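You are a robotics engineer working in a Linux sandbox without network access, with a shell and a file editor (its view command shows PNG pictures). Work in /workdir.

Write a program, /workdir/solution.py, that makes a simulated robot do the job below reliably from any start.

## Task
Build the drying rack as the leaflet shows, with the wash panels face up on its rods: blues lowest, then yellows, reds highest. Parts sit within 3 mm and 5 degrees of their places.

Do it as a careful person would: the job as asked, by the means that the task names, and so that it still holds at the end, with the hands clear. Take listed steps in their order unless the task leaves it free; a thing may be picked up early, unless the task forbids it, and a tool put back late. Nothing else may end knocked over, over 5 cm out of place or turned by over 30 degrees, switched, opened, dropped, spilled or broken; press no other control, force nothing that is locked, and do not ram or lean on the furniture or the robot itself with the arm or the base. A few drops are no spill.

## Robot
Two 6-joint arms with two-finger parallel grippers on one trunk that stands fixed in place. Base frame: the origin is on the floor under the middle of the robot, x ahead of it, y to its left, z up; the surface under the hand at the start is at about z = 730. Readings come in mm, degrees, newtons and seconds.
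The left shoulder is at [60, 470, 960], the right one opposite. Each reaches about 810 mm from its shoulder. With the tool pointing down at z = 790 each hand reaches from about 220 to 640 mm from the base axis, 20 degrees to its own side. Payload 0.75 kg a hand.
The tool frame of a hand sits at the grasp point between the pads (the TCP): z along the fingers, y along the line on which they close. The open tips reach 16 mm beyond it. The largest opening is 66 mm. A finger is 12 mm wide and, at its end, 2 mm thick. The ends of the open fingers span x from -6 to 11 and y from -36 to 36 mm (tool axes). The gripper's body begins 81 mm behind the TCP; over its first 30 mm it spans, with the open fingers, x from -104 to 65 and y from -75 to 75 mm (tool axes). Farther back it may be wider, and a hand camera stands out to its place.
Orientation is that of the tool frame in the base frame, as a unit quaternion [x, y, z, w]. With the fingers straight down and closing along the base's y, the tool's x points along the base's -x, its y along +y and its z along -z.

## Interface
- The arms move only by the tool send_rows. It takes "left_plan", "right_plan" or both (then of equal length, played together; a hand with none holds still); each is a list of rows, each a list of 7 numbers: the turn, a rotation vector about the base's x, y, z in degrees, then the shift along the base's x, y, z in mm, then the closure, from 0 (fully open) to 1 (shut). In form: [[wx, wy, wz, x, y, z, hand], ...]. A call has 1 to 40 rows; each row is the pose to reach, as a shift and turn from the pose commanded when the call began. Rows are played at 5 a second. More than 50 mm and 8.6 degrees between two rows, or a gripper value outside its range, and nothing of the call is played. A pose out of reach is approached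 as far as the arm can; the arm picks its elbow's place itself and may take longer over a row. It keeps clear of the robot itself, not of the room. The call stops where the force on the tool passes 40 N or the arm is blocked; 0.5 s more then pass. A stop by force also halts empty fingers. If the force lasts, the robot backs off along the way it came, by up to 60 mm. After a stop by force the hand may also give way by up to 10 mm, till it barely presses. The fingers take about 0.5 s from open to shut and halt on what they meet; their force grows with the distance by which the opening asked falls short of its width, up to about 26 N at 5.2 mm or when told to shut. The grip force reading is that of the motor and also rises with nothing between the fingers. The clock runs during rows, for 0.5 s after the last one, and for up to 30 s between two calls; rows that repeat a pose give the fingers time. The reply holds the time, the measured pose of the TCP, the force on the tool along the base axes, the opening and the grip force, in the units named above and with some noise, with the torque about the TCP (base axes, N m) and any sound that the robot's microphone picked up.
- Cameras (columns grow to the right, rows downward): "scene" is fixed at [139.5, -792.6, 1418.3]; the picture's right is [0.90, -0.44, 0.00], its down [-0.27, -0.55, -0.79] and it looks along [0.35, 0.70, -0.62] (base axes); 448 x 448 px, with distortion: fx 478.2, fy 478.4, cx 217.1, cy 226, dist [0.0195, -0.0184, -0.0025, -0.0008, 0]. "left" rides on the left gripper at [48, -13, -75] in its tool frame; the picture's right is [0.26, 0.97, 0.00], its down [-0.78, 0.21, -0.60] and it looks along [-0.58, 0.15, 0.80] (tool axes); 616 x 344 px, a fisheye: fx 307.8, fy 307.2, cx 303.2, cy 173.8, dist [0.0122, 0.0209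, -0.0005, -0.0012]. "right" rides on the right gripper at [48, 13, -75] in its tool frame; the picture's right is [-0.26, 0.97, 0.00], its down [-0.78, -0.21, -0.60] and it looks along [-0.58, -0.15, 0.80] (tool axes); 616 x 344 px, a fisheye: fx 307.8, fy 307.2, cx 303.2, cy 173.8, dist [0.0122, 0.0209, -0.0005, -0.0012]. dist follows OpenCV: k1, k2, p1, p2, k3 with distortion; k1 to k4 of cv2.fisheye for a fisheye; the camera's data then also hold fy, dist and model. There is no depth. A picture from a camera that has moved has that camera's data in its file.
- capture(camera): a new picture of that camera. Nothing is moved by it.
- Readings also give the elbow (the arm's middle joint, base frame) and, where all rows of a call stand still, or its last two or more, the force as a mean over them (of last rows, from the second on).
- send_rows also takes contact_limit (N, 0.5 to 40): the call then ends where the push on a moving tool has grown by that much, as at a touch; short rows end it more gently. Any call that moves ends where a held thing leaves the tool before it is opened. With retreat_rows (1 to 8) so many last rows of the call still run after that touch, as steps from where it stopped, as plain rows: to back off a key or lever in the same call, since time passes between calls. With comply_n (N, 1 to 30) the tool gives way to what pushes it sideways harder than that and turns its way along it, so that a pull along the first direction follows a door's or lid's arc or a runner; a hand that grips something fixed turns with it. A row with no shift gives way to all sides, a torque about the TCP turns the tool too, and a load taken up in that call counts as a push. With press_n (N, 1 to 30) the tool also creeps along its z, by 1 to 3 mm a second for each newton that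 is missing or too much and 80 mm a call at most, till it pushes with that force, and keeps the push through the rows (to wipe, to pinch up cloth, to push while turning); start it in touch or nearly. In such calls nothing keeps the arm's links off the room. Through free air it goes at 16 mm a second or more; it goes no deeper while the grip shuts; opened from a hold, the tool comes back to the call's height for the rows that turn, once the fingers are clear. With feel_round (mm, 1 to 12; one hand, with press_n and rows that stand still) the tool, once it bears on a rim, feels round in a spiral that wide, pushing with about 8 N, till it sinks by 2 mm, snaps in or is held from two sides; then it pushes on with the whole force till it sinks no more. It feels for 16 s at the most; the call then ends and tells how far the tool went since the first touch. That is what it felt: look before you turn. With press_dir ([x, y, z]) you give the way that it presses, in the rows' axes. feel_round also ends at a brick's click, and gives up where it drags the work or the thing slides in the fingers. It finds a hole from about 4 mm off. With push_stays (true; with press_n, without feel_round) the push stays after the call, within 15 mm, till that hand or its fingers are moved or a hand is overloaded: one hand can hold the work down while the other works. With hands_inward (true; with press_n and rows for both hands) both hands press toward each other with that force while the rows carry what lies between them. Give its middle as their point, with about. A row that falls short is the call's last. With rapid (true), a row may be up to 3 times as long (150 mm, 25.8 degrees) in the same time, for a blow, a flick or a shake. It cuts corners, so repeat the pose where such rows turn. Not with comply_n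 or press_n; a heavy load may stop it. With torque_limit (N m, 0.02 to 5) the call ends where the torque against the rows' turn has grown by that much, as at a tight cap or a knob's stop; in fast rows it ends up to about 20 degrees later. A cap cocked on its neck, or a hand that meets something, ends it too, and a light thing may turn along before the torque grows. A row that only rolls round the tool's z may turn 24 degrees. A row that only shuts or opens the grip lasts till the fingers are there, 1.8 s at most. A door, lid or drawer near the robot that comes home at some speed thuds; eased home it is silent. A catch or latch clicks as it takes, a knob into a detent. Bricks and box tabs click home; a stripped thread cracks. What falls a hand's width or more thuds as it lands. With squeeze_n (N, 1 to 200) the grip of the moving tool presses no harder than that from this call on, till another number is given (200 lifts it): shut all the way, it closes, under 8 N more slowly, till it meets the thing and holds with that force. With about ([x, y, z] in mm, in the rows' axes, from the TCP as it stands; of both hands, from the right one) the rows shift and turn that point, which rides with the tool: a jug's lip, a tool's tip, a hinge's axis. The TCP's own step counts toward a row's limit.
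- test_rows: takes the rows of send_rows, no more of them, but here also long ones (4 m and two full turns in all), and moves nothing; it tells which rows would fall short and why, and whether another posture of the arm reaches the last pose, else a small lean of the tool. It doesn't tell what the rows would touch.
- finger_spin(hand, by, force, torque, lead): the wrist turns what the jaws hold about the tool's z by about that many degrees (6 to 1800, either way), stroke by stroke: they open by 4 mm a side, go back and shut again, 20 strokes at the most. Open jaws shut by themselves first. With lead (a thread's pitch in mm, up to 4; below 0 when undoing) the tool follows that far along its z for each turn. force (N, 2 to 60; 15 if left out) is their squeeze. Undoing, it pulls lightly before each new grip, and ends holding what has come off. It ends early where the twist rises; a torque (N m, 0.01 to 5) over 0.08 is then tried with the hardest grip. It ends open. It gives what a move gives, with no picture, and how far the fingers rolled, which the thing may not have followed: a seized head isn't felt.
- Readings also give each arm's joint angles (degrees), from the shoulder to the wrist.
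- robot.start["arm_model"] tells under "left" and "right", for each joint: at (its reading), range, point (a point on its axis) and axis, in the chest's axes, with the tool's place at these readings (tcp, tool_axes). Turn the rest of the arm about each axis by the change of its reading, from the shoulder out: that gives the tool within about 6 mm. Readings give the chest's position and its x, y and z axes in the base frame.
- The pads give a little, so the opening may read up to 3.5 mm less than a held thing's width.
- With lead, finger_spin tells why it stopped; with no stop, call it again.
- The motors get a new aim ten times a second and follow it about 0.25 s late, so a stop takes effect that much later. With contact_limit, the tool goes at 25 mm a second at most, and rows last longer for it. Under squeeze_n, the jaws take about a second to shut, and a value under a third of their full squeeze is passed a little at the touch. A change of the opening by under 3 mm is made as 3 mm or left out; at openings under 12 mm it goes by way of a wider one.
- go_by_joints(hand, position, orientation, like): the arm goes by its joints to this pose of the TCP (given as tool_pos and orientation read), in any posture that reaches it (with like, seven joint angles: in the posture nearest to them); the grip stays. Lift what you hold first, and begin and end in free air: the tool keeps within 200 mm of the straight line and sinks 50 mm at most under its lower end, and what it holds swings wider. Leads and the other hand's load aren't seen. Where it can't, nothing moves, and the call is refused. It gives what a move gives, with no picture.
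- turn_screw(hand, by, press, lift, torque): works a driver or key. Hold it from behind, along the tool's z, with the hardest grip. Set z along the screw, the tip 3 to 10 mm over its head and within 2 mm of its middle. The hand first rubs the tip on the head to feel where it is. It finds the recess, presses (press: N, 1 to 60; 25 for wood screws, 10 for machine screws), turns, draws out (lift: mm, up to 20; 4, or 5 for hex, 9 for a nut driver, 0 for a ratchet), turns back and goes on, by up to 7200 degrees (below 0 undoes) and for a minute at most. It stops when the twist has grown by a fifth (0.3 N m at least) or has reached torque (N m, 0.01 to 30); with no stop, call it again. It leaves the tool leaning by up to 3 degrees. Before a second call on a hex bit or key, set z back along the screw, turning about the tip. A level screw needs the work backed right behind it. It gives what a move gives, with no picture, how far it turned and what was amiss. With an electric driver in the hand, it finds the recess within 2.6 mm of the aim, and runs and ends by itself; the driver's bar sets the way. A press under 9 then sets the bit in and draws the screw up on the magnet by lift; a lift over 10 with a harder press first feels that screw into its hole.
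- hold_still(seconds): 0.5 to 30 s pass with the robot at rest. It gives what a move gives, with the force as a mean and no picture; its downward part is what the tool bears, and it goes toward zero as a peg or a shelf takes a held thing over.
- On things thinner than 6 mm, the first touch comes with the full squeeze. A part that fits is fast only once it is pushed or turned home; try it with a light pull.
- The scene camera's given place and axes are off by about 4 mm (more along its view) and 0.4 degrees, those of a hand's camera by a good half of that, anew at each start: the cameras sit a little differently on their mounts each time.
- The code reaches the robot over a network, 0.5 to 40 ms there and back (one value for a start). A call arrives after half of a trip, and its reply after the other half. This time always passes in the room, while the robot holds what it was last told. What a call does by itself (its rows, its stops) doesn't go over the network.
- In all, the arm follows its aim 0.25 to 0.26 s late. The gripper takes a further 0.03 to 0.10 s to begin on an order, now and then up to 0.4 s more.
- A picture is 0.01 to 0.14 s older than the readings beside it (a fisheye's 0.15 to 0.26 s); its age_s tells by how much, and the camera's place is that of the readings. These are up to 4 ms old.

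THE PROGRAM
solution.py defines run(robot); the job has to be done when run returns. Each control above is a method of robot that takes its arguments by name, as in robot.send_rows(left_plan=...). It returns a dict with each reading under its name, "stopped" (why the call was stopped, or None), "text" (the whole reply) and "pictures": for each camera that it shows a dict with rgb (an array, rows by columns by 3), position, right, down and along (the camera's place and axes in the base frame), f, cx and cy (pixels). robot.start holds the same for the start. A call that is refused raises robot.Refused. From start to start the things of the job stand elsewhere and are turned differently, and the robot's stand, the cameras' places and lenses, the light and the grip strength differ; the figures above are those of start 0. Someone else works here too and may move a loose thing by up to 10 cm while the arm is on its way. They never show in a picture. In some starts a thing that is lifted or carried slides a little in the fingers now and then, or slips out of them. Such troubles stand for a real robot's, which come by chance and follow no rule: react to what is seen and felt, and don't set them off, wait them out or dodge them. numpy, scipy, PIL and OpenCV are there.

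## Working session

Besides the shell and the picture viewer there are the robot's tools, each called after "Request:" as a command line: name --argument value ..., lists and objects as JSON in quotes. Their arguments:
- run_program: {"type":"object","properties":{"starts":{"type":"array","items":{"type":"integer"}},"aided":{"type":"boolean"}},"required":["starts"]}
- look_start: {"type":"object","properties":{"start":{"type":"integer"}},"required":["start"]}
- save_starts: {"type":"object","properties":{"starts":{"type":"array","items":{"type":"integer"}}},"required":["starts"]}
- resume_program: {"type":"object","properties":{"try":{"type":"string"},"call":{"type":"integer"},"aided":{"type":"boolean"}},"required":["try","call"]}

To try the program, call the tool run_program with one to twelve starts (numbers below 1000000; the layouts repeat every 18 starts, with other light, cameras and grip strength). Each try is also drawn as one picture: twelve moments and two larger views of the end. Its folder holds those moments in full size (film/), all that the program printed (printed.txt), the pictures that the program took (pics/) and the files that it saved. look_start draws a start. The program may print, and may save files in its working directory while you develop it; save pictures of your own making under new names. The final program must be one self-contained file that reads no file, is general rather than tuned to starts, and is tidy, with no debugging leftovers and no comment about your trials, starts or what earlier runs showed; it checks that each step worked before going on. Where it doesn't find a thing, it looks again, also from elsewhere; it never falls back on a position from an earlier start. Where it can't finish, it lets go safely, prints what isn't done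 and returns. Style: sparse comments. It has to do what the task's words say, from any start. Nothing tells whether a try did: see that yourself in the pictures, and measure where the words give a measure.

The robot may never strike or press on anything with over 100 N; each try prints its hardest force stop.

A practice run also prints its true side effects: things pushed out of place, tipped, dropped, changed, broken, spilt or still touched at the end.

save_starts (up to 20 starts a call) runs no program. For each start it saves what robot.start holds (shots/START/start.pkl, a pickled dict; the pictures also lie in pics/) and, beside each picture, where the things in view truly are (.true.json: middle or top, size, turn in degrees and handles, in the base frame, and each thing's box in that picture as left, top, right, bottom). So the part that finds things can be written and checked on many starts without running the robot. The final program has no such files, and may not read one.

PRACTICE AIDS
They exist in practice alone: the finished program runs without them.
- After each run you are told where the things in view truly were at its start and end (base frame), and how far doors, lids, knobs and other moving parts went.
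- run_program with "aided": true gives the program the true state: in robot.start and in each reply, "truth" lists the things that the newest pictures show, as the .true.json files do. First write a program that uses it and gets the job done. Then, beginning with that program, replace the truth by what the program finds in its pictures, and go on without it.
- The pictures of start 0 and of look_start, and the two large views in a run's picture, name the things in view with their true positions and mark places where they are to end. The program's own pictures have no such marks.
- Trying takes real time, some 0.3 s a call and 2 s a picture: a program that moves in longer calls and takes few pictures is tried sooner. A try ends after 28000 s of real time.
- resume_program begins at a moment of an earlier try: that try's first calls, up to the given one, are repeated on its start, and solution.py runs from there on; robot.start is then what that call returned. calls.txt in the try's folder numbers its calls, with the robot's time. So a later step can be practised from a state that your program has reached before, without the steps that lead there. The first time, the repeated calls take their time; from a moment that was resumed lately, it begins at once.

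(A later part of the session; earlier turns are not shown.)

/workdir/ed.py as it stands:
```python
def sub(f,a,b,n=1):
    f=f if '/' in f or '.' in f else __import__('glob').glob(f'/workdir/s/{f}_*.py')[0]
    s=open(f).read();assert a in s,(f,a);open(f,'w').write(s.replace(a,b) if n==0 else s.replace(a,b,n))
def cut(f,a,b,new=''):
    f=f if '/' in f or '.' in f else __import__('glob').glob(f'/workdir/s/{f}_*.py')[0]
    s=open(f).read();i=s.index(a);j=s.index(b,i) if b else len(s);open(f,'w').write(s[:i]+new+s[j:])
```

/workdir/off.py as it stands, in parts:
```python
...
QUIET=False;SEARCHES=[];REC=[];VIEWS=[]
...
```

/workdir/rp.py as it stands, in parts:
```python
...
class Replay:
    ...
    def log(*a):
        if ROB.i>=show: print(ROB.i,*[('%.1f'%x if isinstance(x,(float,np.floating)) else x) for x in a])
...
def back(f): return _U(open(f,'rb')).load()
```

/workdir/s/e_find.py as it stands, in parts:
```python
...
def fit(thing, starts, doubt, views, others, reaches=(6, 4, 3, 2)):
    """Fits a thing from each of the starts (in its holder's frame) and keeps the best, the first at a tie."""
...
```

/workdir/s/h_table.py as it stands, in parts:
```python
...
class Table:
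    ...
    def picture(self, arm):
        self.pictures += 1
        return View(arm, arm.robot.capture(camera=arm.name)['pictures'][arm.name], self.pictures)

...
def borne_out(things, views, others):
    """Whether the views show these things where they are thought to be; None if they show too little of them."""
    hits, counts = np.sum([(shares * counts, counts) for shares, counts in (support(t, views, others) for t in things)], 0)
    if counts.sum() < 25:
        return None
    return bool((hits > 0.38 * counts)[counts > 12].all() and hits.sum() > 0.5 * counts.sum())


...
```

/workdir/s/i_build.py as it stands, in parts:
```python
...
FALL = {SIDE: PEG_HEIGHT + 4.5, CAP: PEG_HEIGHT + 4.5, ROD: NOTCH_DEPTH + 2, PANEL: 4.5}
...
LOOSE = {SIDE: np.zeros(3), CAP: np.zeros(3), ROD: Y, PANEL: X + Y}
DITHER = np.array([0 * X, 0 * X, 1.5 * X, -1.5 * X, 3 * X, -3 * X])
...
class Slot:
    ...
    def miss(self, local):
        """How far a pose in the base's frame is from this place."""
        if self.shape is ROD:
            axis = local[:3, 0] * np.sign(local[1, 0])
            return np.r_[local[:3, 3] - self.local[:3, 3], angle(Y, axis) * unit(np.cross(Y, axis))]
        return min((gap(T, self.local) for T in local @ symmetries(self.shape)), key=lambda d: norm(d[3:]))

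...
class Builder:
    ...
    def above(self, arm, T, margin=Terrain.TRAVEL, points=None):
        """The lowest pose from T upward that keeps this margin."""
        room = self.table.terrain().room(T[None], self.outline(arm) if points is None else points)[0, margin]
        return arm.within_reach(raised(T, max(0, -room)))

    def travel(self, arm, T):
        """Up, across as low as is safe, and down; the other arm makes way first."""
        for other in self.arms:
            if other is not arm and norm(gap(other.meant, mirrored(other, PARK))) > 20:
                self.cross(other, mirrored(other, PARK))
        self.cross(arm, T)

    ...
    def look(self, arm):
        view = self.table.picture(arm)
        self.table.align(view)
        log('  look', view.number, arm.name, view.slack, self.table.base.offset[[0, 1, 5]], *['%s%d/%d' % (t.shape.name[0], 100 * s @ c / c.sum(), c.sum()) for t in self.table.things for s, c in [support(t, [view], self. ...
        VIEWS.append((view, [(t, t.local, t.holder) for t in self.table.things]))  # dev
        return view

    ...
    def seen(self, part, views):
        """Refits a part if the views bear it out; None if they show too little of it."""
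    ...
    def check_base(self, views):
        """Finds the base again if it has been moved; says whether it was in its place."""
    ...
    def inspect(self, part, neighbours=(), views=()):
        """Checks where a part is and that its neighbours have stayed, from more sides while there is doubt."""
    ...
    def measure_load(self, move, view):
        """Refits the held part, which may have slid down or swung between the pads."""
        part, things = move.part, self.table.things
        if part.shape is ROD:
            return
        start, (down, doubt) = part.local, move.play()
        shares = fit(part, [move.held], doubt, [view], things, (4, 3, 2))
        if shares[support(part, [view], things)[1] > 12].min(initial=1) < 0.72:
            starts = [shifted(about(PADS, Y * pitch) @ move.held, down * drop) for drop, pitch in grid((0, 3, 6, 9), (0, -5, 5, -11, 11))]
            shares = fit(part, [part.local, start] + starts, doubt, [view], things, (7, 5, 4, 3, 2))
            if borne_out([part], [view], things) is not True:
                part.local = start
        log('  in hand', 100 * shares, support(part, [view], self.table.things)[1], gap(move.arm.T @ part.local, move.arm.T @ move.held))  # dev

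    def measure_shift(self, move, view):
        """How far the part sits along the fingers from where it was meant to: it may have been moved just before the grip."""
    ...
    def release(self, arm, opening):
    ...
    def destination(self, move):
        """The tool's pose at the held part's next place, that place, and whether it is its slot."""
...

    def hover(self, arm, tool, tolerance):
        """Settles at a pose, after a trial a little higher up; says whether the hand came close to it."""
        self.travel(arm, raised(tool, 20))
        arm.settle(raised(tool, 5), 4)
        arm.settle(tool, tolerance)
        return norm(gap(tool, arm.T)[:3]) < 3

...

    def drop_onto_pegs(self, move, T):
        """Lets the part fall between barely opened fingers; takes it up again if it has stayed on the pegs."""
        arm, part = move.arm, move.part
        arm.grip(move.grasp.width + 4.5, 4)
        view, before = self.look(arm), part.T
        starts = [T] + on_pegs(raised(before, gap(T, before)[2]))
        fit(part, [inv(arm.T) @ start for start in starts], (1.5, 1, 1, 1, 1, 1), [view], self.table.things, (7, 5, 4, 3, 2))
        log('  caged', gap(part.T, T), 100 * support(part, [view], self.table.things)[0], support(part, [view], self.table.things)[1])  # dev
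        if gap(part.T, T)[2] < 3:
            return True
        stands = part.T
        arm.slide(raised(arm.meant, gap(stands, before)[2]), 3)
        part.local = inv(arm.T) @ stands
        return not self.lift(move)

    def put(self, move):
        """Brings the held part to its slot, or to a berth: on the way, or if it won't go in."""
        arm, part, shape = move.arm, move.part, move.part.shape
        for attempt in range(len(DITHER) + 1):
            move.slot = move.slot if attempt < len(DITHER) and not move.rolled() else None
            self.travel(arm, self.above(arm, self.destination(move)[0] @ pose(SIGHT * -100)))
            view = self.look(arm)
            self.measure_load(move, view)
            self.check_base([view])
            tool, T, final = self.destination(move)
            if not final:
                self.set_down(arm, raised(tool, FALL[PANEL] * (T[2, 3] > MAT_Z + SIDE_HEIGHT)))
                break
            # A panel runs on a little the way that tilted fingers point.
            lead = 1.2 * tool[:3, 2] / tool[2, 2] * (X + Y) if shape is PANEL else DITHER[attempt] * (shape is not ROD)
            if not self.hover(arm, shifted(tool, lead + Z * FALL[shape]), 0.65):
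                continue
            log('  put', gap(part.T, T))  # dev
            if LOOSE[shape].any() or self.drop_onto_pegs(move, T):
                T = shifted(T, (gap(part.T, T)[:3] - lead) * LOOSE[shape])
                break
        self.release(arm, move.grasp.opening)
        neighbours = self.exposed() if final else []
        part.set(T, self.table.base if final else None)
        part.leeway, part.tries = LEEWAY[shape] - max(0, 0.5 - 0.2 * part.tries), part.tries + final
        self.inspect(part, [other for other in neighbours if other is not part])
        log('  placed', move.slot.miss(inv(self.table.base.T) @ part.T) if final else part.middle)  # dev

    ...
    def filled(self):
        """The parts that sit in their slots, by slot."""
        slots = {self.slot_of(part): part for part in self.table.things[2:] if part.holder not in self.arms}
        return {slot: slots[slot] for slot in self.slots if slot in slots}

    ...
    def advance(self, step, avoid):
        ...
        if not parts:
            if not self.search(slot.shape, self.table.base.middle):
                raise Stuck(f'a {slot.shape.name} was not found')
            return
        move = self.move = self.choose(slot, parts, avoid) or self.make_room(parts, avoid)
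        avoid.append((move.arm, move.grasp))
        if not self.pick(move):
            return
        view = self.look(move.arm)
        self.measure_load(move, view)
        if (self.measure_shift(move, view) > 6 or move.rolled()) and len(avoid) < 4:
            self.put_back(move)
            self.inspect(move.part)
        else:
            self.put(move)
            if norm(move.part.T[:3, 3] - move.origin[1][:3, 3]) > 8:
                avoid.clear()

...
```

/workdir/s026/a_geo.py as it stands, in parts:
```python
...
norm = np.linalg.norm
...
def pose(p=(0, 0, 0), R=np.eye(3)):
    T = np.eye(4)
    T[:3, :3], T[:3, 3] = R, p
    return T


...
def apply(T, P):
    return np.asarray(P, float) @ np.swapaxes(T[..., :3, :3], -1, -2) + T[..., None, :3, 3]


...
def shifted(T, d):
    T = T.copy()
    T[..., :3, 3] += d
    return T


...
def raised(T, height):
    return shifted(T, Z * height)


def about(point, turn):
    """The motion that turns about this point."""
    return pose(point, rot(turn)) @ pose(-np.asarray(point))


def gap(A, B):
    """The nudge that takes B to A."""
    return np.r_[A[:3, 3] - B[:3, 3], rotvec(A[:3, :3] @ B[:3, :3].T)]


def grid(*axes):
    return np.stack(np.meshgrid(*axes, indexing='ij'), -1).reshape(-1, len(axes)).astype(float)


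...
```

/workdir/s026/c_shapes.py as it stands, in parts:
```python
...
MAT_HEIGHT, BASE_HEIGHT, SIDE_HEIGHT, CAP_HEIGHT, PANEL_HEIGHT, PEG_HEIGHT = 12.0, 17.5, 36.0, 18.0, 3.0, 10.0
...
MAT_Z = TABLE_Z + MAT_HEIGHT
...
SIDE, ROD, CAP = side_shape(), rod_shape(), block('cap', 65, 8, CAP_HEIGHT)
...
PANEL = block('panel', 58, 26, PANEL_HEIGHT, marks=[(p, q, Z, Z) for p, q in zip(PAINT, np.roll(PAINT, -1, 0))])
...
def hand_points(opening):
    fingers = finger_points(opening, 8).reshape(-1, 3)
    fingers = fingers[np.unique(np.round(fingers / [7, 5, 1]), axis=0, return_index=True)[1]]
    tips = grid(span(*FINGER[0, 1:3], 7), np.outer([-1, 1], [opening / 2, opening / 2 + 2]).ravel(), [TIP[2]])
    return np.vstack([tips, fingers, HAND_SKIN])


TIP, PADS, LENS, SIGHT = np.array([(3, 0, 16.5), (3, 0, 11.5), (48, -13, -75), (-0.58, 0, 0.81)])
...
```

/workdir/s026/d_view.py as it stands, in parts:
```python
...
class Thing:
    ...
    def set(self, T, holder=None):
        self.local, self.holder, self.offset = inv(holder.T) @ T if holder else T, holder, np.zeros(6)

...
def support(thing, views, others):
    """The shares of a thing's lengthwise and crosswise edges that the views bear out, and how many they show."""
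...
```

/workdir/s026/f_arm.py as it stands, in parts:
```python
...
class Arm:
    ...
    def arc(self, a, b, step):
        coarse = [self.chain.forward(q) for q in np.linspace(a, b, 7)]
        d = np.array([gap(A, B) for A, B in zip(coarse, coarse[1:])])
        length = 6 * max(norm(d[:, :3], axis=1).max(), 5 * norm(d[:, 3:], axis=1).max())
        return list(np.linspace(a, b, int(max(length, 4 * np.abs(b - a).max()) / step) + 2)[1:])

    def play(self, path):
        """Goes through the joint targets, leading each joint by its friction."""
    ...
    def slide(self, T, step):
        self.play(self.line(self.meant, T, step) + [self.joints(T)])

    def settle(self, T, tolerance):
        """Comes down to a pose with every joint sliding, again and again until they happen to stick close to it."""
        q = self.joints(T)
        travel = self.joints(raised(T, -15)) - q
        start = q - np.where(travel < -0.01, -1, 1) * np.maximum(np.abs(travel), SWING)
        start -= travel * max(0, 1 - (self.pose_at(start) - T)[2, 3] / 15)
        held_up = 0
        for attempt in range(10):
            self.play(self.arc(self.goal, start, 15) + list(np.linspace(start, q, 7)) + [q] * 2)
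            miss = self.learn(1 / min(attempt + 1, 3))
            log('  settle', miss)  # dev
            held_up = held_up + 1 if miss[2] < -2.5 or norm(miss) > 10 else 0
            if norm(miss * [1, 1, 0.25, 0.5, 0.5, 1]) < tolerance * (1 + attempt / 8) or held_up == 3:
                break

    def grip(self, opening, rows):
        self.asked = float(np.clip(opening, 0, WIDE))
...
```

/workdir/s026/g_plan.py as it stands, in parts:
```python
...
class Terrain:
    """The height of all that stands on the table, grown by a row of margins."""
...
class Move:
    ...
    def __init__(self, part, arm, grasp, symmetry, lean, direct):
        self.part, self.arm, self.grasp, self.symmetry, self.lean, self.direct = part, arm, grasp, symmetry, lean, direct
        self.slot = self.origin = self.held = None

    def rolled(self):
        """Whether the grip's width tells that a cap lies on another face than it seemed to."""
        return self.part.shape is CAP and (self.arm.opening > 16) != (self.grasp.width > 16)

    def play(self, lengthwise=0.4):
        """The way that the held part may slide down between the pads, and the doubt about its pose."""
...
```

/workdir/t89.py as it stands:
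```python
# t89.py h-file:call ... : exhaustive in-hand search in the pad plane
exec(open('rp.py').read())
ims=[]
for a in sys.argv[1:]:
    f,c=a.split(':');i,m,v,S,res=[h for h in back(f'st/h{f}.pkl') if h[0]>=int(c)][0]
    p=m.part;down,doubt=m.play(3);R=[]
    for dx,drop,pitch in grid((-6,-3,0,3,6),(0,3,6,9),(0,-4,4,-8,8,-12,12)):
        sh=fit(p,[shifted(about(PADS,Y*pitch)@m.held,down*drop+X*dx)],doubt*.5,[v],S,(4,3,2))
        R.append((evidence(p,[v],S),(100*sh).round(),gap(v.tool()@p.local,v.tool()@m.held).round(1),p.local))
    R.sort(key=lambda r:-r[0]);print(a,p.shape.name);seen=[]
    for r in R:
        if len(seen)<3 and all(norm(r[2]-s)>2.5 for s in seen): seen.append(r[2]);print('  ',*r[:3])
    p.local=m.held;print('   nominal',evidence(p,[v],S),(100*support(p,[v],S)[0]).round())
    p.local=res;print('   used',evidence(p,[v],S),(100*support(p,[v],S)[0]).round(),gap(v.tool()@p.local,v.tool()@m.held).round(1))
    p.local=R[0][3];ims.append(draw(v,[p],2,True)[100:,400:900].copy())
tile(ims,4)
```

View /workdir/v/a.png

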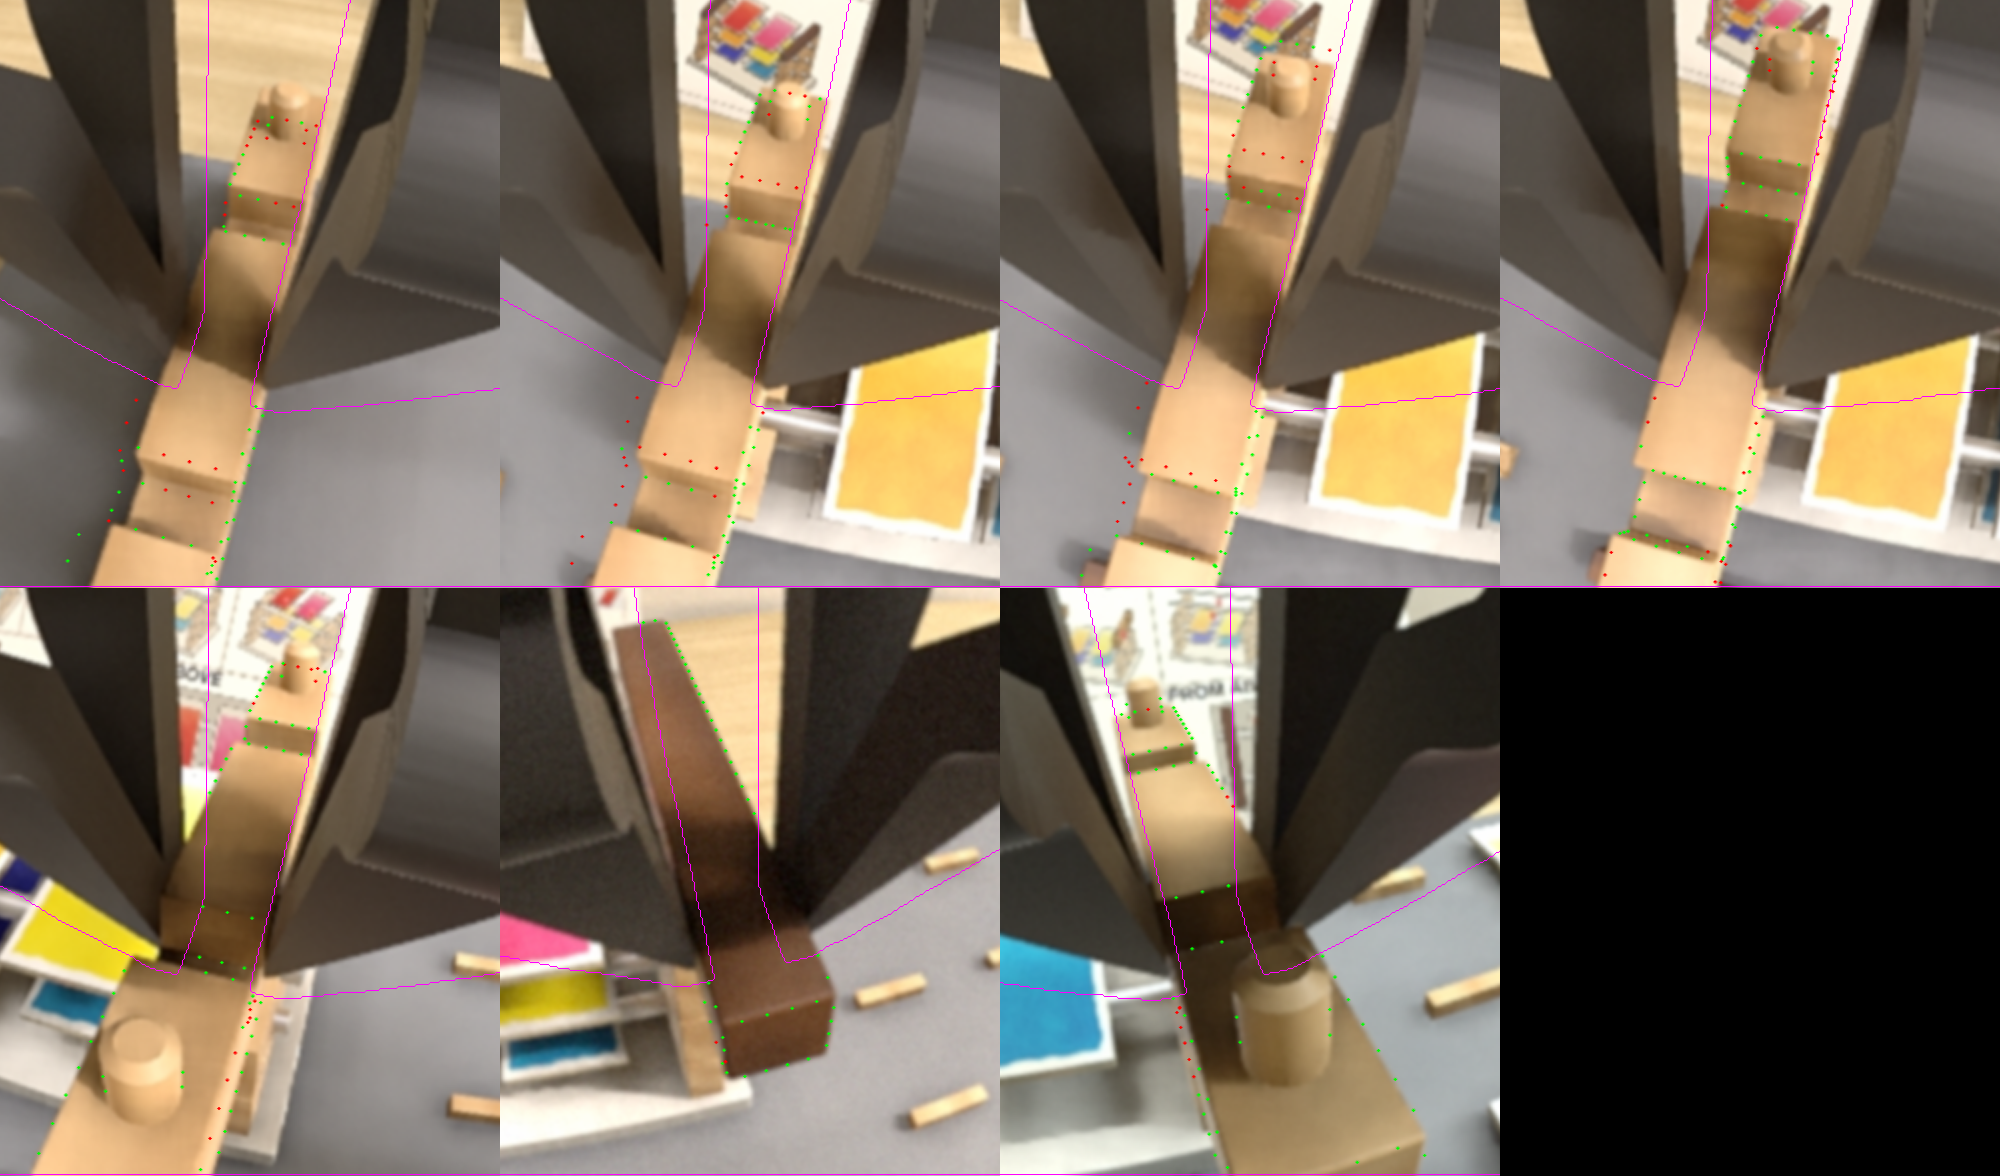

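```bash
cd /workdir && export OMP_NUM_THREADS=1 && sed -i 's/grid((-6,-3,0,3,6),(0,3,6,9),(0,-4,4,-8,8,-12,12))/grid((-3,0,3),(6,9,12,15,18),(0,-4,4,-8,8))/' t89.py && python t89.py 026_start82:397 026_start82:399 026_start82:414 | grep -v -E 'nominal|used'; cat > t88.py <<'EOF'
import re,glob,sys,numpy as np,collections
n=0;D=[]
for f in sorted(g for r in sys.argv[1:] for g in glob.glob('runs/%s_start*/log.txt'%r)):
    for l in open(f):
        if ' gripped ' in l: w=float(l.split()[2]);kind='P' if w>46 else 'L' if w>25 else 'S'
        if ' in hand ' in l:
            s,c,g=[np.array(x.split(),float) for x in re.findall(r'\[([^\]]*)\]',l)];n+=1
            d=np.linalg.norm(g[:3])+np.radians(np.linalg.norm(g[3:]))*60;D.append(d)
            poor=(s@c/c.sum()<55) or (s[c>12]<42).any()
            if poor or d>6: print(f[5:16],l.split()[0],kind,'%.1f'%d,g,s,c,'POOR'*int(poor))
print(n,np.percentile(D,[50,90,95,98]))
EOF
python t88.py 026 025 024 | cut -c1-130
```

```text
026_start82:397 side
   40.0 [51. 80.] [ -1.1   0.1 -16.7   0.2  -0.    0.2]
   35.5 [58. 67.] [ -1.6   0.  -15.    0.3  -3.1  -0.1]
   34.0 [56. 72.] [ -2.7   0.  -14.1   0.3   1.8   0.4]
026_start82:399 side
   52.0 [92. 67.] [ -2.6   0.3 -17.3   0.1  -2.5   0.1]
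   37.5 [69. 63.] [ -0.8   0.2 -13.8   0.1  -5.   -0.1]
   27.0 [74. 50.] [-6.2  0.1 -5.4  0.2  7.5  0. ]
026_start82:414 side
   42.5 [75. 58.] [  0.1  -0.1 -15.4   0.1  -9.2   0.6]
   32.5 [77. 57.] [-2.  -0.  -5.9 -0.  -4.3 -0.3]
   24.0 [60. 52.] [-3.6  0.1 -5.2  0.1  0.1  0.1]
024_start57 703 S 0.0 [0. 0. 0. 0. 0. 0.] [65.8 35.3] [33. 14.] POOR
024_start57 705 S 0.0 [0. 0. 0. 0. 0. 0.] [77.8 31.2] [32. 14.] POOR
024_start57 776 S 20.5 [-0.1  1.6  9.4 10.4  0.4 -0.6] [69.2 61.1] [11. 16.] 
024_start58 74 S 8.9 [ 1.  -0.1  4.5 -0.2 -4.  -0.7] [75.8 74.5] [31. 49.] 
024_start58 156 S 7.4 [ 0.8  0.1 -5.9  0.  -1.4 -0.2] [90.  86.1] [38. 34.] 
024_start58 325 P 0.0 [0. 0. 0. 0. 0. 0.] [73.9 32.1] [90. 54.] POOR
024_start58 327 P 0.0 [0. 0. 0. 0. 0. 0.] [57.6 32.1] [90. 54.] POOR
024_start58 355 P 7.0 [ 0.6  0.3 -5.8  0.2  1.   0.3] [82.9 86.1] [80. 34.] 
024_start58 357 P 7.9 [ 0.8  0.3 -6.5  0.   1.3  0.1] [61.3 55.6] [78. 34.] 
024_start58 429 S 13.0 [ 3.6 -0.2  2.8 -0.  -8.  -0.7] [88.2 44.4] [15. 34.] 
024_start58 530 P 0.0 [0. 0. 0. 0. 0. 0.] [28.  36.2] [93. 56.] POOR
024_start58 532 P 0.0 [0. 0. 0. 0. 0. 0.] [30.1 29.3] [91. 56.] POOR
024_start58 558 P 0.0 [0. 0. 0. 0. 0. 0.] [30.5 37.9] [92. 56.] POOR
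024_start58 560 P 0.0 [0. 0. 0. 0. 0. 0.] [43.6 25.9] [92. 56.] POOR
024_start58 588 P 1.4 [ 0.3  0.7  0.1  0.4  0.4 -0.1] [60.8 41.7] [72. 34.] POOR
024_start58 860 P 3.0 [ 0.  -0.6  1.7  0.2  0.  -1.1] [56.8 39.3] [93. 54.] POOR
024_start58 887 P 1.1 [ 0.7  0.3  0.1 -0.3 -0.2  0. ] [44.7 43.6] [76. 37.] POOR
024_start58 944 S 9.2 [ 0.3 -0.8 -3.9 -4.9 -0.2 -0.9] [85.7 38.9] [12. 16.] POOR
024_start59 662 S 16.9 [  4.8  -0.6  -0.1  -0.6 -11.5  -0.1] [48.7 52.6] [37. 36.] POOR
024_start59 664 S 16.8 [-2.8  1.1 -9.9  2.5  5.6  0.7] [65.2 44.4] [44. 34.] 
024_start59 854 P 0.0 [0. 0. 0. 0. 0. 0.] [88.  30.6] [83. 46.] POOR
024_start59 856 P 2.1 [-0.6  0.2  1.  -0.1  0.4 -0.8] [58.8 43.5] [78. 44.] POOR
024_start59 933 S 0.0 [0. 0. 0. 0. 0. 0.] [48.5 27.3] [30. 20.] POOR
024_start59 935 S 0.0 [0. 0. 0. 0. 0. 0.] [63.6 27.3] [30. 20.] POOR
024_start59 1045 S 1.4 [-0.2 -0.2  0.5  0.3 -0.2  0.7] [53.6 57.7] [54. 24.] POOR
024_start59 1082 S 7.5 [ 0.7 -0.3  4.3  0.2 -3.   0.1] [91.4 77.3] [33. 20.] 
024_start59 1107 S 7.0 [ 0.   0.1  3.8 -0.8 -2.9  0.3] [60.  73.1] [63. 24.] 
024_start59 1126 S 11.3 [ 0.5 -0.4  3.3  0.4 -7.6 -0.2] [63.4 46.2] [69. 24.] 
024_start59 1139 S 6.1 [ 0.6 -0.7  3.4  0.  -2.4 -0.6] [57.1 61.5] [54. 24.] 
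024_start59 1153 S 6.2 [ 0.8 -0.7  3.4 -0.  -2.4 -0.7] [63.2 34.6] [55. 24.] POOR
024_start59 1169 S 6.2 [ 0.7 -0.7  3.4 -0.  -2.4 -0.7] [78.1 34.6] [56. 24.] POOR
024_start59 1184 S 6.2 [ 0.7 -0.7  3.4 -0.  -2.4 -0.7] [69.8 34.6] [57. 24.] POOR
024_start59 1198 S 7.2 [ 0.9 -0.5  4.2  0.4 -2.7 -0.4] [67.6 50. ] [66. 24.] 
024_start59 1827 P 6.8 [ 0.1  0.5 -3.1  0.5  3.5  0.1] [69.8 57.6] [94. 57.] 
024_start59 2017 P 4.1 [-0.5  1.3  1.6 -0.3 -1.3  1.3] [76.8 40.4] [93. 55.] POOR
024_start59 2047 S 14.7 [-3.1  0.3 -6.8 -0.1  6.9  0.1] [81.5 92.5] [25. 51.] 
024_start60 639 S 8.3 [-1.5 -0.5 -2.7 -0.3  4.9 -0.2] [92.7 77.3] [39. 20.] 
024_start63 619 S 0.0 [0. 0. 0. 0. 0. 0.] [54.3 37.5] [29. 20.] POOR
024_start63 621 S 0.0 [0. 0. 0. 0. 0. 0.] [67.7 36.4] [29. 20.] POOR
024_start63 634 S 2.6 [-0.2 -0.1  1.6  0.2  0.9  0.1] [71.4 40.9] [26. 20.] POOR
024_start63 659 S 8.9 [-0.2  0.5 -3.1 -0.5  5.5 -0. ] [63.9 52.9] [34. 15.] 
024_start63 683 S 8.7 [-0.1  0.4 -3.4 -0.3  5.   0.3] [69.  63.6] [27.  9.] 
024_start63 738 S 9.1 [ 0.7  0.3 -4.  -0.  -4.8 -0.4] [92.3 83.3] [37.  4.] 
024_start65 123 S 6.2 [-1.5 -0.3  0.1 -0.2  4.4 -0.6] [65.9 61.9] [39. 19.] 
024_start65 663 S 6.6 [ 0.4  0.2  3.6 -0.2 -2.8  0.3] [74.4 90. ] [41.  8.] 
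024_start65 665 S 7.7 [ 0.4  0.2  4.2 -0.3 -3.3  0.2] [73.8 90. ] [40.  8.] 
024_start65 679 S 15.3 [ 0.6 -0.3  7.3 -0.6 -7.6 -0.7] [74.5 90. ] [45.  8.] 
024_start65 693 S 7.0 [ 0.3 -0.2  3.6 -0.6 -3.2 -0.2] [73.5 90. ] [47.  8.] 
024_start65 706 S 9.3 [-0.   0.1  4.5 -0.6 -4.5  0.3] [73.1 80. ] [50.  8.] 
024_start65 714 S 7.9 [-0.4  0.1  4.6 -0.3 -3.1 -0.4] [77.8 80. ] [43.  8.] 
024_start65 724 S 10.2 [-0.7  0.9  6.4 -0.9 -3.4  0. ] [84.4 50. ] [30.  8.] 
024_start65 731 S 9.7 [ 0.5 -0.7  4.7  2.8  3.8 -0.2] [65.7 57.1] [33.  5.] 
024_start65 781 S 6.3 [ 0.4 -0.4  2.4 -1.8 -3.1 -0.5] [78.6 70. ] [68.  8.] 
024_start65 799 S 4.8 [-0.3 -0.3  1.3  0.6  3.2 -0.4] [53.4 50. ] [71.  8.] POOR
024_start65 811 S 4.6 [ 0.2 -0.1  2.7  0.6  1.7  0. ] [49.3 64.3] [71. 12.] POOR
024_start65 821 S 5.9 [ 0.1 -0.3  3.3  0.   2.5  0. ] [47.1 70.6] [68. 15.] POOR
024_start65 833 S 0.0 [0. 0. 0. 0. 0. 0.] [46.8 63.2] [76. 14.] POOR
024_start65 848 S 0.0 [0. 0. 0. 0. 0. 0.] [43.8 70.6] [74. 15.] POOR
024_start65 860 S 1.6 [-0.8  0.   0.6 -0.2  0.5 -0.1] [46.5 70.6] [69. 15.] POOR
024_start65 895 S 5.0 [-0.3 -0.3  2.5  0.2  2.3  0.3] [55.2 50. ] [65.  8.] POOR
024_start65 907 S 0.0 [0. 0. 0. 0. 0. 0.] [45.2 41.7] [73.  8.] POOR
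024_start65 920 S 0.0 [0. 0. 0. 0. 0. 0.] [44.6 41.7] [72.  8.] POOR
024_start65 930 S 0.0 [0. 0. 0. 0. 0. 0.] [30.3 50. ] [65.  8.] POOR
024_start65 944 S 6.4 [ 0.2 -0.5  5.   0.  -1.2 -0.6] [64.1 70. ] [62.  8.] 
024_start65 956 S 7.5 [-0.6  0.3  4.3  2.3  1.9 -0.3] [67.1 80. ] [68.  8.] 
024_start65 991 S 4.7 [-0.3 -0.4  3.1  0.1  1.5 -0.1] [50.8 50. ] [63.  8.] POOR
024_start65 1001 S 0.0 [0. 0. 0. 0. 0. 0.] [48.6 50. ] [71.  8.] POOR
024_start65 1011 S 0.0 [0. 0. 0. 0. 0. 0.] [47.2 53.8] [75.  8.] POOR
024_start65 1023 S 3.5 [-0.1 -0.3  2.   0.4  1.3 -0.2] [51.4 50. ] [68.  8.] POOR
024_start65 1036 S 0.0 [0. 0. 0. 0. 0. 0.] [46.6 50. ] [73. 10.] POOR
024_start65 1127 S 6.9 [ 0.1 -0.6  4.4  0.2 -2.2 -0.8] [67.2 70. ] [65.  8.] 
024_start65 1231 S 8.0 [-1.2 -0.5  3.8 -0.   3.8  0.6] [79.1 55.6] [41.  7.] 
024_start65 1254 S 6.2 [ 0.2 -0.1 -3.  -2.9 -0.4 -1. ] [95.5 44.4] [20. 16.] 
024_start65 1678 S 0.0 [0. 0. 0. 0. 0. 0.] [76.5  6.2] [32. 16.] POOR
024_start65 1680 S 0.0 [0. 0. 0. 0. 0. 0.] [85.3 33.3] [32. 17.] POOR
024_start65 1693 S 7.9 [ 0.7  0.4  4.7  0.3 -3.  -0.1] [93.8 55.6] [30. 16.] 
024_start65 1703 S 7.1 [ 0.1  0.   3.7  0.5 -3.2 -0.3] [97.1 43.8] [32. 14.] 
025_start68 437 P 7.8 [ 0.   0.5 -6.1 -0.2  1.5  0.4] [81.  80.8] [82. 24.] 
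025_start68 643 P 3.2 [ 0.1 -0.4 -1.6 -0.4  1.4 -0.4] [85.1 40.4] [92. 55.] POOR
025_start68 701 P 6.3 [ 0.2  0.5 -5.9  0.2  0.3  0.1] [82.9 92.9] [80. 26.] 
025_start68 730 P 8.5 [-0.3  0.7 -3.7  0.3  4.5  0.5] [89.1 48.2] [90. 54.] 
025_start68 754 S 0.0 [0. 0. 0. 0. 0. 0.] [71.4 10. ] [31. 19.] POOR
025_start69 454 P 1.2 [ 0.3 -0.2  0.7  0.4  0.  -0.1] [75.5 33.9] [92. 54.] POOR
025_start69 668 S 0.0 [0. 0. 0. 0. 0. 0.] [96.7 31.8] [29. 19.] POOR
025_start69 691 S 8.7 [ 1.  -1.2  4.5  0.3 -3.4 -1.5] [83.9 71.4] [29. 19.] 
025_start70 913 S 0.0 [0. 0. 0. 0. 0. 0.] [64.7 21.1] [29. 17.] POOR
025_start70 959 S 9.2 [ 3.9  1.9 -5.7 -0.9 -0.6 -1.6] [93.5 38.9] [29. 16.] POOR
025_start70 1100 S 0.0 [0. 0. 0. 0. 0. 0.] [93.  33.3] [41. 16.] POOR
025_start70 1102 S 6.1 [ 3.5 -1.2 -2.5  0.9 -0.2  1.2] [75.6 50. ] [43. 12.] 
025_start71 482 S 0.0 [0. 0. 0. 0. 0. 0.] [90.2 34.3] [39. 33.] POOR
025_start71 648 S 11.5 [-1.1  1.6  3.3  6.7  0.1  3. ] [73.  16.7] [35.  4.] 
025_start72 724 S 6.0 [-0.1  0.5 -2.7  3.1 -0.2  0.5] [65.9 52.9] [42. 15.] 
025_start73 411 S 8.8 [-2.5  1.  -3.1  0.6  4.4  0.1] [84.8 60. ] [31. 48.] 
025_start73 424 S 0.0 [0. 0. 0. 0. 0. 0.] [48.5 42. ] [31. 46.] POOR
025_start73 626 P 0.0 [0. 0. 0. 0. 0. 0.] [84.3 18.2] [87. 48.] POOR
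026_start74 723 S 2.2 [-0.5  0.4 -0.2  1.3 -0.6 -0.2] [82.1 41.2] [37. 15.] POOR
026_start76 550 P 1.0 [-0.  -0.3  0.1  0.3 -0.4 -0.4] [51.1 31.6] [90. 56.] POOR
026_start76 857 P 1.1 [-0.4  0.5  0.4 -0.1  0.2 -0.2] [52.7 35.9] [71. 37.] POOR
026_start77 463 P 0.0 [0. 0. 0. 0. 0. 0.] [85.5 34.6] [76. 24.] POOR
026_start77 687 P 2.3 [ 0.2  0.4  0.7  0.3 -1.4 -0.2] [53.6 56.5] [82. 44.] POOR
026_start78 712 P 2.4 [-0.2  0.1  0.7  0.3 -1.6 -0.1] [66.  40.7] [92. 57.] POOR
026_start81 678 S 0.0 [0. 0. 0. 0. 0. 0.] [97.1 25. ] [32. 18.] POOR
026_start82 397 S 19.6 [  4.1   0.2  -7.9   1.3 -10.1   0.1] [66.7 56.6] [34. 51.] 
026_start82 399 S 19.5 [  2.9   0.2  -7.7   1.5 -10.7   0. ] [72.2 54.7] [34. 51.] 
026_start82 414 S 27.7 [  5.2   0.1 -12.8   1.  -13.2   0.1] [84.6 41.5] [37. 51.] POOR
026_start82 633 S 6.5 [-1.2  0.5 -2.6  0.   3.4  0.2] [87.8 80. ] [39. 33.] 
026_start82 793 S 0.0 [0. 0. 0. 0. 0. 0.] [97. 30.] [32. 18.] POOR
026_start84 321 S 7.0 [-1.5 -0.1 -1.9 -0.1  4.4 -0.2] [82.5 87.5] [38. 30.] 
1335 [1.4259988  3.34175443 4.96217505 7.91137506]
```

```bash
cd /workdir && export OMP_NUM_THREADS=1 && cat > e18.py <<'EOF'
from ed import *
sub('f', '''    def settle(self, T, tolerance):
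        """Comes down to a pose with every joint sliding, again and again until they happen to stick close to it."""
''', '''    def settle(self, T, tolerance, safe=lambda: True):
        """Comes down to a pose with every joint sliding, while that is safe and until they happen to stick close to it."""
''')
sub('f', '''        for attempt in range(10):
            self.play(self.arc(self.goal, start, 15)''', '''        for attempt in range(10):
            if not safe():
                return False
            self.play(self.arc(self.goal, start, 15)''')
sub('f', '''or held_up == 3:
                break
''', '''or held_up == 3:
                break
        return True
''')
sub('g', '''        self.slot = self.origin = self.held = None
''', '''        self.slot = self.origin = self.held = None
        self.may_put_back, self.alarms = True, 0

    def sag(self, before):
        """How much lower some point of the held part hangs than at an earlier pose in the hand."""
        return ((apply(before, self.part.shape.skin) - apply(self.part.local, self.part.shape.skin)) @ self.arm.T[2, :3]).max()
''')
sub('i', '''        """Refits the held part, which may have slid down or swung between the pads."""
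        part, things = move.part, self.table.things
        if part.shape is ROD:
            return
        start, (down, doubt) = part.local, move.play()
''', '''        """Refits the held part, which may have slid down or swung between the pads; says whether it is still held well."""
        part, things, clear = move.part, self.table.things, True
        if part.shape is ROD:
            return True
        start, (down, doubt) = part.local, move.play()
''')
sub('i', '''            starts = [shifted(about(PADS, Y * pitch) @ move.held, down * drop) for drop, pitch in grid((0, 3, 6, 9), (0, -5, 5, -11, 11))]
            shares = fit(part, [part.local, start] + starts, doubt, [view], things, (7, 5, 4, 3, 2))
            if borne_out([part], [view], things) is not True:
                part.local = start
''', '''            starts = [shifted(about(PADS, Y * pitch) @ move.held, down * drop)
                      for drop, pitch in grid(range(0, 19 if part.shape is SIDE else 10, 3), (0, -5, 5, -11, 11))]
            shares = fit(part, [start, part.local] + starts, doubt, [view], things, (7, 5, 4, 3, 2))
            if borne_out([part], [view], things) is not True:
                part.local, clear = start, part.shape is not SIDE
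''')
sub('i', '''gap(move.arm.T @ part.local, move.arm.T @ move.held))  # dev
''', '''gap(move.arm.T @ part.local, move.arm.T @ move.held), move.sag(move.held), clear)  # dev
        return clear and move.sag(move.held) < 4.5

    def steady(self, move):
        """Whether the held part has stayed where it was in the fingers."""
        if move.part.shape is ROD or move.alarms > 3:
            return True
        before = move.part.local
        self.measure_load(move, self.table.picture(move.arm))
        slid, move.part.local = move.sag(move.part.local if False else before) > 2.5, before
        move.alarms += slid
        if slid: log('  SLID')  # dev
        return not slid
''')
sub('i', "move.sag(move.part.local if False else before)", "move.sag(before)")
cut('i', "    def hover(self, arm, tool, tolerance):", "    def drop_onto_pegs", '''    def hover(self, move, tool, tolerance):
        """Settles at a pose, after a trial a little higher up, unless the held part slides."""
        arm, steady = move.arm, functools.partial(self.steady, move)
        self.travel(arm, raised(tool, 20))
        return arm.settle(raised(tool, 5), 4, steady) and arm.settle(tool, tolerance, steady) and steady()

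    def set_down(self, move, tool):
        arm = move.arm
        if not self.hover(move, self.above(arm, tool, Terrain.SWAY), 1.5):
            return False
        arm.slide(self.above(arm, tool, Terrain.TOUCH, hand_points(round(arm.opening) + 8)), 5)
        return True

    def put_back(self, move):
        move.alarms = np.inf
        self.set_down(move, move.origin[0])
        self.release(move.arm, move.grasp.opening)
        move.part.set(move.origin[1])
        self.inspect(move.part)

''')
cut('i', "    def put(self, move):", "        self.release(arm, move.grasp.opening)\n        neighbours", '''    def put(self, move):
        """Brings the held part to its slot, or to a berth: on the way, or if it won't go in."""
        arm, part, shape, misses = move.arm, move.part, move.part.shape, 0
        while True:
            move.slot = move.slot if misses < len(DITHER) and not move.rolled() else None
            self.travel(arm, self.above(arm, self.destination(move)[0] @ pose(SIGHT * -100)))
            view = self.look(arm)
            if not self.measure_load(move, view) and move.may_put_back:
                return self.put_back(move)
            self.check_base([view])
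            tool, T, final = self.destination(move)
            if not final:
                if self.set_down(move, raised(tool, FALL[PANEL] * (T[2, 3] > MAT_Z + SIDE_HEIGHT))):
                    break
                continue
            # A panel runs on a little the way that tilted fingers point.
            lead = 1.2 * tool[:3, 2] / tool[2, 2] * (X + Y) if shape is PANEL else DITHER[misses] * (shape is not ROD)
            tool = shifted(tool, lead + Z * FALL[shape])
            if self.hover(move, tool, 0.65):
                log('  put', gap(part.T, T))  # dev
                if norm(gap(tool, arm.T)[:3]) < 3 and (LOOSE[shape].any() or self.drop_onto_pegs(move, T)):
                    T = shifted(T, (gap(part.T, T)[:3] - lead) * LOOSE[shape])
                    break
                misses += 1
''')
sub('i', '''        view = self.look(move.arm)
        self.measure_load(move, view)
        if (self.measure_shift(move, view) > 6 or move.rolled()) and len(avoid) < 4:
            self.put_back(move)
            self.inspect(move.part)
        else:
''', '''        view, move.may_put_back = self.look(move.arm), len(avoid) < 4
        held_well = self.measure_load(move, view) and self.measure_shift(move, view) < 6 and not move.rolled()
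        if move.may_put_back and not held_well:
            self.put_back(move)
        else:
''')
EOF
python e18.py && grep -n "put_back\|set_down\|\.hover(" s/i_build.py | cut -c1-140; ls st | grep 9999; cat > t90.py <<'EOF'
exec(open('rp.py').read())
for f in sys.argv[1:]:
    B,V=back(f'st/026_start{f}_9999.pkl');tb=B.table;views=[v for v,_ in V][-8:]
    print(f,[v.number for v in views])
    for slot,p in B.filled().items():
        if p.shape is PANEL:
            was=slot.miss(p.local)[:2];QUIET=True;r=B.seen(p,views);s=support(p,views,tb.things)
            print('  ',p.colour,r,was,slot.miss(p.local),(100*s[0]).round(),s[1])
EOF
python t90.py 82 84 79 78
```

```text
382:    def set_down(self, move, tool):
384:        if not self.hover(move, self.above(arm, tool, Terrain.SWAY), 1.5):
389:    def put_back(self, move):
391:        self.set_down(move, move.origin[0])
418:            if not self.measure_load(move, view) and move.may_put_back:
419:                return self.put_back(move)
423:                if self.set_down(move, raised(tool, FALL[PANEL] * (T[2, 3] > MAT_Z + SIDE_HEIGHT))):
429:            if self.hover(move, tool, 0.65):
601:        view, move.may_put_back = self.look(move.arm), len(avoid) < 4
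603:        if move.may_put_back and not held_well:
604:            self.put_back(move)
637:                        self.put_back(self.move)
026_start78_9999.pkl
026_start79_9999.pkl
026_start82_9999.pkl
026_start84_9999.pkl
82 [193, 194, 195, 196, 197, 198, 199, 200]
   ultramarine True [ 0.2 -0.2] [0.1 1.5 0.3 0.2 0.2 0.8] [75. 74.] [192. 166.]
   phthalo True [2.2 0.3] [ 1.7  0.5  0.3 -0.   0.1 -1.7] [62. 69.] [175. 154.]
   gamboge True [ 0.7 -0.3] [ 0.1 -0.9  0.2  0.3 -0.  -0.4] [73. 47.] [227. 137.]
   lemon True [ 1.1 -0.3] [ 0.5 -0.8 -0.1  0.  -0.4 -0.8] [68. 51.] [208. 158.]
   scarlet True [-0.6 -0.8] [-0.8 -1.1  0.5  0.1  0.1 -0.7] [70. 81.] [305. 169.]
   rose True [-1.3  0.4] [-1.3  0.1  0.6  0.2 -0.  -0.3] [78. 81.] [274. 142.]
84 [166, 167, 168, 169, 170, 171, 172, 173]
   ultramarine True [ 1.  -0.7] [ 1.1 -0.6  0.1  0.1 -0.1  0.1] [70. 84.] [153. 247.]
   phthalo True [ 0.8 -0.4] [ 0.2 -1.3  0.2 -0.1  0.  -0.7] [79. 78.] [186. 234.]
   gamboge True [ 0.6 -0.6] [ 0.6 -0.5  0.2  0.2 -0.2  0.4] [73. 72.] [220. 165.]
   lemon True [0.2 0.8] [ 0.1  0.3 -0.2 -0.1 -0.2 -0.2] [70. 68.] [263. 207.]
   scarlet True [2.1 0.3] [ 2.4  0.   0.2  0.3 -0.  -0.7] [81. 65.] [367. 215.]
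   rose True [-0.9  0.2] [-1.  -0.   0.1  0.2 -0.1  0. ] [75. 73.] [444. 226.]
79 [135, 136, 137, 138, 139, 140, 141, 142]
   ultramarine True [ 0.2 -0.7] [ 0.1 -0.7  0.1  0.1 -0.  -0.1] [58. 80.] [182. 127.]
   phthalo True [0.9 0.9] [ 0.4  0.1 -0.   0.1  0.1 -0.4] [64. 74.] [ 82. 118.]
   gamboge True [ 1.2 -1.2] [ 0.6 -1.3 -0.1  0.   0.  -0.9] [71. 67.] [183.  80.]
   lemon True [0.5 0.2] [-0.2  0.  -0.1  0.1  0.  -0. ] [70. 66.] [230. 126.]
   scarlet True [-0.4 -0.5] [-0.8 -0.9  0.4  0.1 -0.2 -0.1] [84. 86.] [404. 200.]
   rose True [-0.8 -0.8] [-1.2 -0.6  0.2  0.4 -0.1  0.1] [83. 87.] [419. 213.]
78 [199, 200, 201, 202, 203, 204, 205, 206]
   ultramarine True [ 2.  -0.4] [ 1.7 -0.5  0.2  0.1  0.1 -0.1] [75. 82.] [155. 171.]
   phthalo True [ 0.6 -0.1] [ 0.4 -1.   0.   0.1  0.1 -0.9] [69. 78.] [161. 163.]
   gamboge True [1.9 0.3] [ 1.6  0.2  0.2  0.2 -0.2  0.4] [73. 62.] [223. 130.]
   lemon True [-0.1 -0.1] [-0.5 -0.8  0.1  0.  -0.  -0.3] [70. 67.] [292. 173.]
   scarlet True [ 1.2 -0.8] [ 1.6 -1.5  0.  -0.1 -0.1 -0.5] [77. 62.] [401. 194.]
   rose True [0.2 0.7] [ 0.7  0.3  0.2  0.2 -0.1  0.4] [76. 47.] [468. 202.]
```

```bash
cd /workdir && export OMP_NUM_THREADS=1; cat > t90.py <<'EOF'
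exec(open('rp.py').read())
TR={'84':[(.5,0),(-.5,-1),(-.5,0),(-.5,1),(.5,0)],'79':[(0,-.5),(0,.5),(1,-1.5),(-1,-.5),(-1,-.5)],'78':[(1,-1),(0,-1),(1,0),(-1,-1),(1,-1)],'82':[(-.5,2),(1.5,3),(.5,0),(.5,0),(-.5,0)]}
for f in sys.argv[1:]:
    B,V=back(f'st/026_start{f}_9999.pkl');tb=B.table;views=[v for v,_ in V]
    P=[(s,p) for s,p in B.filled().items() if p.shape is PANEL]
    for k,(slot,p) in enumerate(P[:5]):
        was=p.local;QUIET=True;out=[]
        for vs in (views[-6:][k//2*2:][:2],views[-6:]):
            p.local=was;r=B.seen(p,vs);out+=[r,slot.miss(p.local)[[0,1,5]],support(p,vs,tb.things)[1].sum()]
        print(f,p.colour[:4],TR[f][k],slot.miss(was)[:2],*out)
EOF
python t90.py 82 84 79 78
```

```text
82 ultr (-0.5, 2) [ 0.2 -0.2] True [0.1 1.6 1.2] 86.0 True [0.1 1.5 0.8] 285.0
82 phth (1.5, 3) [2.2 0.3] True [ 1.2  1.  -0.5] 71.0 True [ 1.8  2.1 -0.1] 257.0
82 gamb (0.5, 0) [ 0.7 -0.3] True [ 0.3 -1.6 -0.6] 93.0 True [ 0.3 -1.  -0.4] 286.0
82 lemo (0.5, 0) [ 1.1 -0.3] True [ 0.4 -1.1 -1. ] 113.0 True [ 0.5 -0.9 -1.1] 251.0
82 scar (-0.5, 0) [-0.6 -0.8] True [-0.7 -0.6 -0.5] 172.0 True [-0.7 -1.1 -0.7] 382.0
84 ultr (0.5, 0) [ 1.  -0.7] True [ 0.9 -0.6  0.1] 129.0 True [ 1.1 -0.6  0.2] 356.0
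84 phth (-0.5, -1) [ 0.8 -0.4] True [ 0.  -1.  -0.4] 127.0 True [ 0.1 -1.2 -0.6] 337.0
84 gamb (-0.5, 0) [ 0.6 -0.6] True [ 0.8 -0.6  0.4] 138.0 True [ 0.6 -0.5  0.4] 375.0
84 lemo (-0.5, 1) [0.2 0.8] True [-0.2  0.3 -0.1] 149.0 True [ 0.   0.3 -0.3] 389.0
84 scar (0.5, 0) [2.1 0.3] True [ 2.3  0.1 -0.7] 187.0 True [ 2.4  0.  -0.7] 441.0
79 ultr (0, -0.5) [ 0.2 -0.7] True [ 0.3 -0.8 -0.1] 61.0 True [ 0.1 -0.7 -0.1] 304.0
79 phth (0, 0.5) [0.9 0.9] True [-0.1 -0.2  0. ] 57.0 True [ 0.4 -0.1 -0.5] 167.0
79 gamb (1, -1.5) [ 1.2 -1.2] True [-3.4 -1.3 -0.7] 111.0 True [ 0.6 -1.3 -0.9] 253.0
79 lemo (-1, -0.5) [0.5 0.2] True [-0.6 -0.1  0.1] 97.0 True [-0.3  0.1 -0.1] 315.0
79 scar (-1, -0.5) [-0.4 -0.5] True [-0.7 -0.9 -0. ] 167.0 True [-0.7 -0.9 -0.1] 392.0
78 ultr (1, -1) [ 2.  -0.4] True [ 2.1 -0.5  0. ] 44.0 True [ 1.9 -0.5 -0.1] 278.0
78 phth (0, -1) [ 0.6 -0.1] True [ 0.4 -0.8 -0.6] 47.0 True [ 0.5 -1.  -0.9] 248.0
78 gamb (1, 0) [1.9 0.3] True [1.7 0.1 0.3] 103.0 True [1.6 0.2 0.4] 353.0
78 lemo (-1, -1) [-0.1 -0.1] True [-0.7 -0.9 -0.2] 104.0 True [-0.3 -0.8 -0.2] 356.0
78 scar (1, -1) [ 1.2 -0.8] True [ 1.5 -1.1 -0.4] 190.0 True [ 1.4 -1.3 -0.4] 481.0
```

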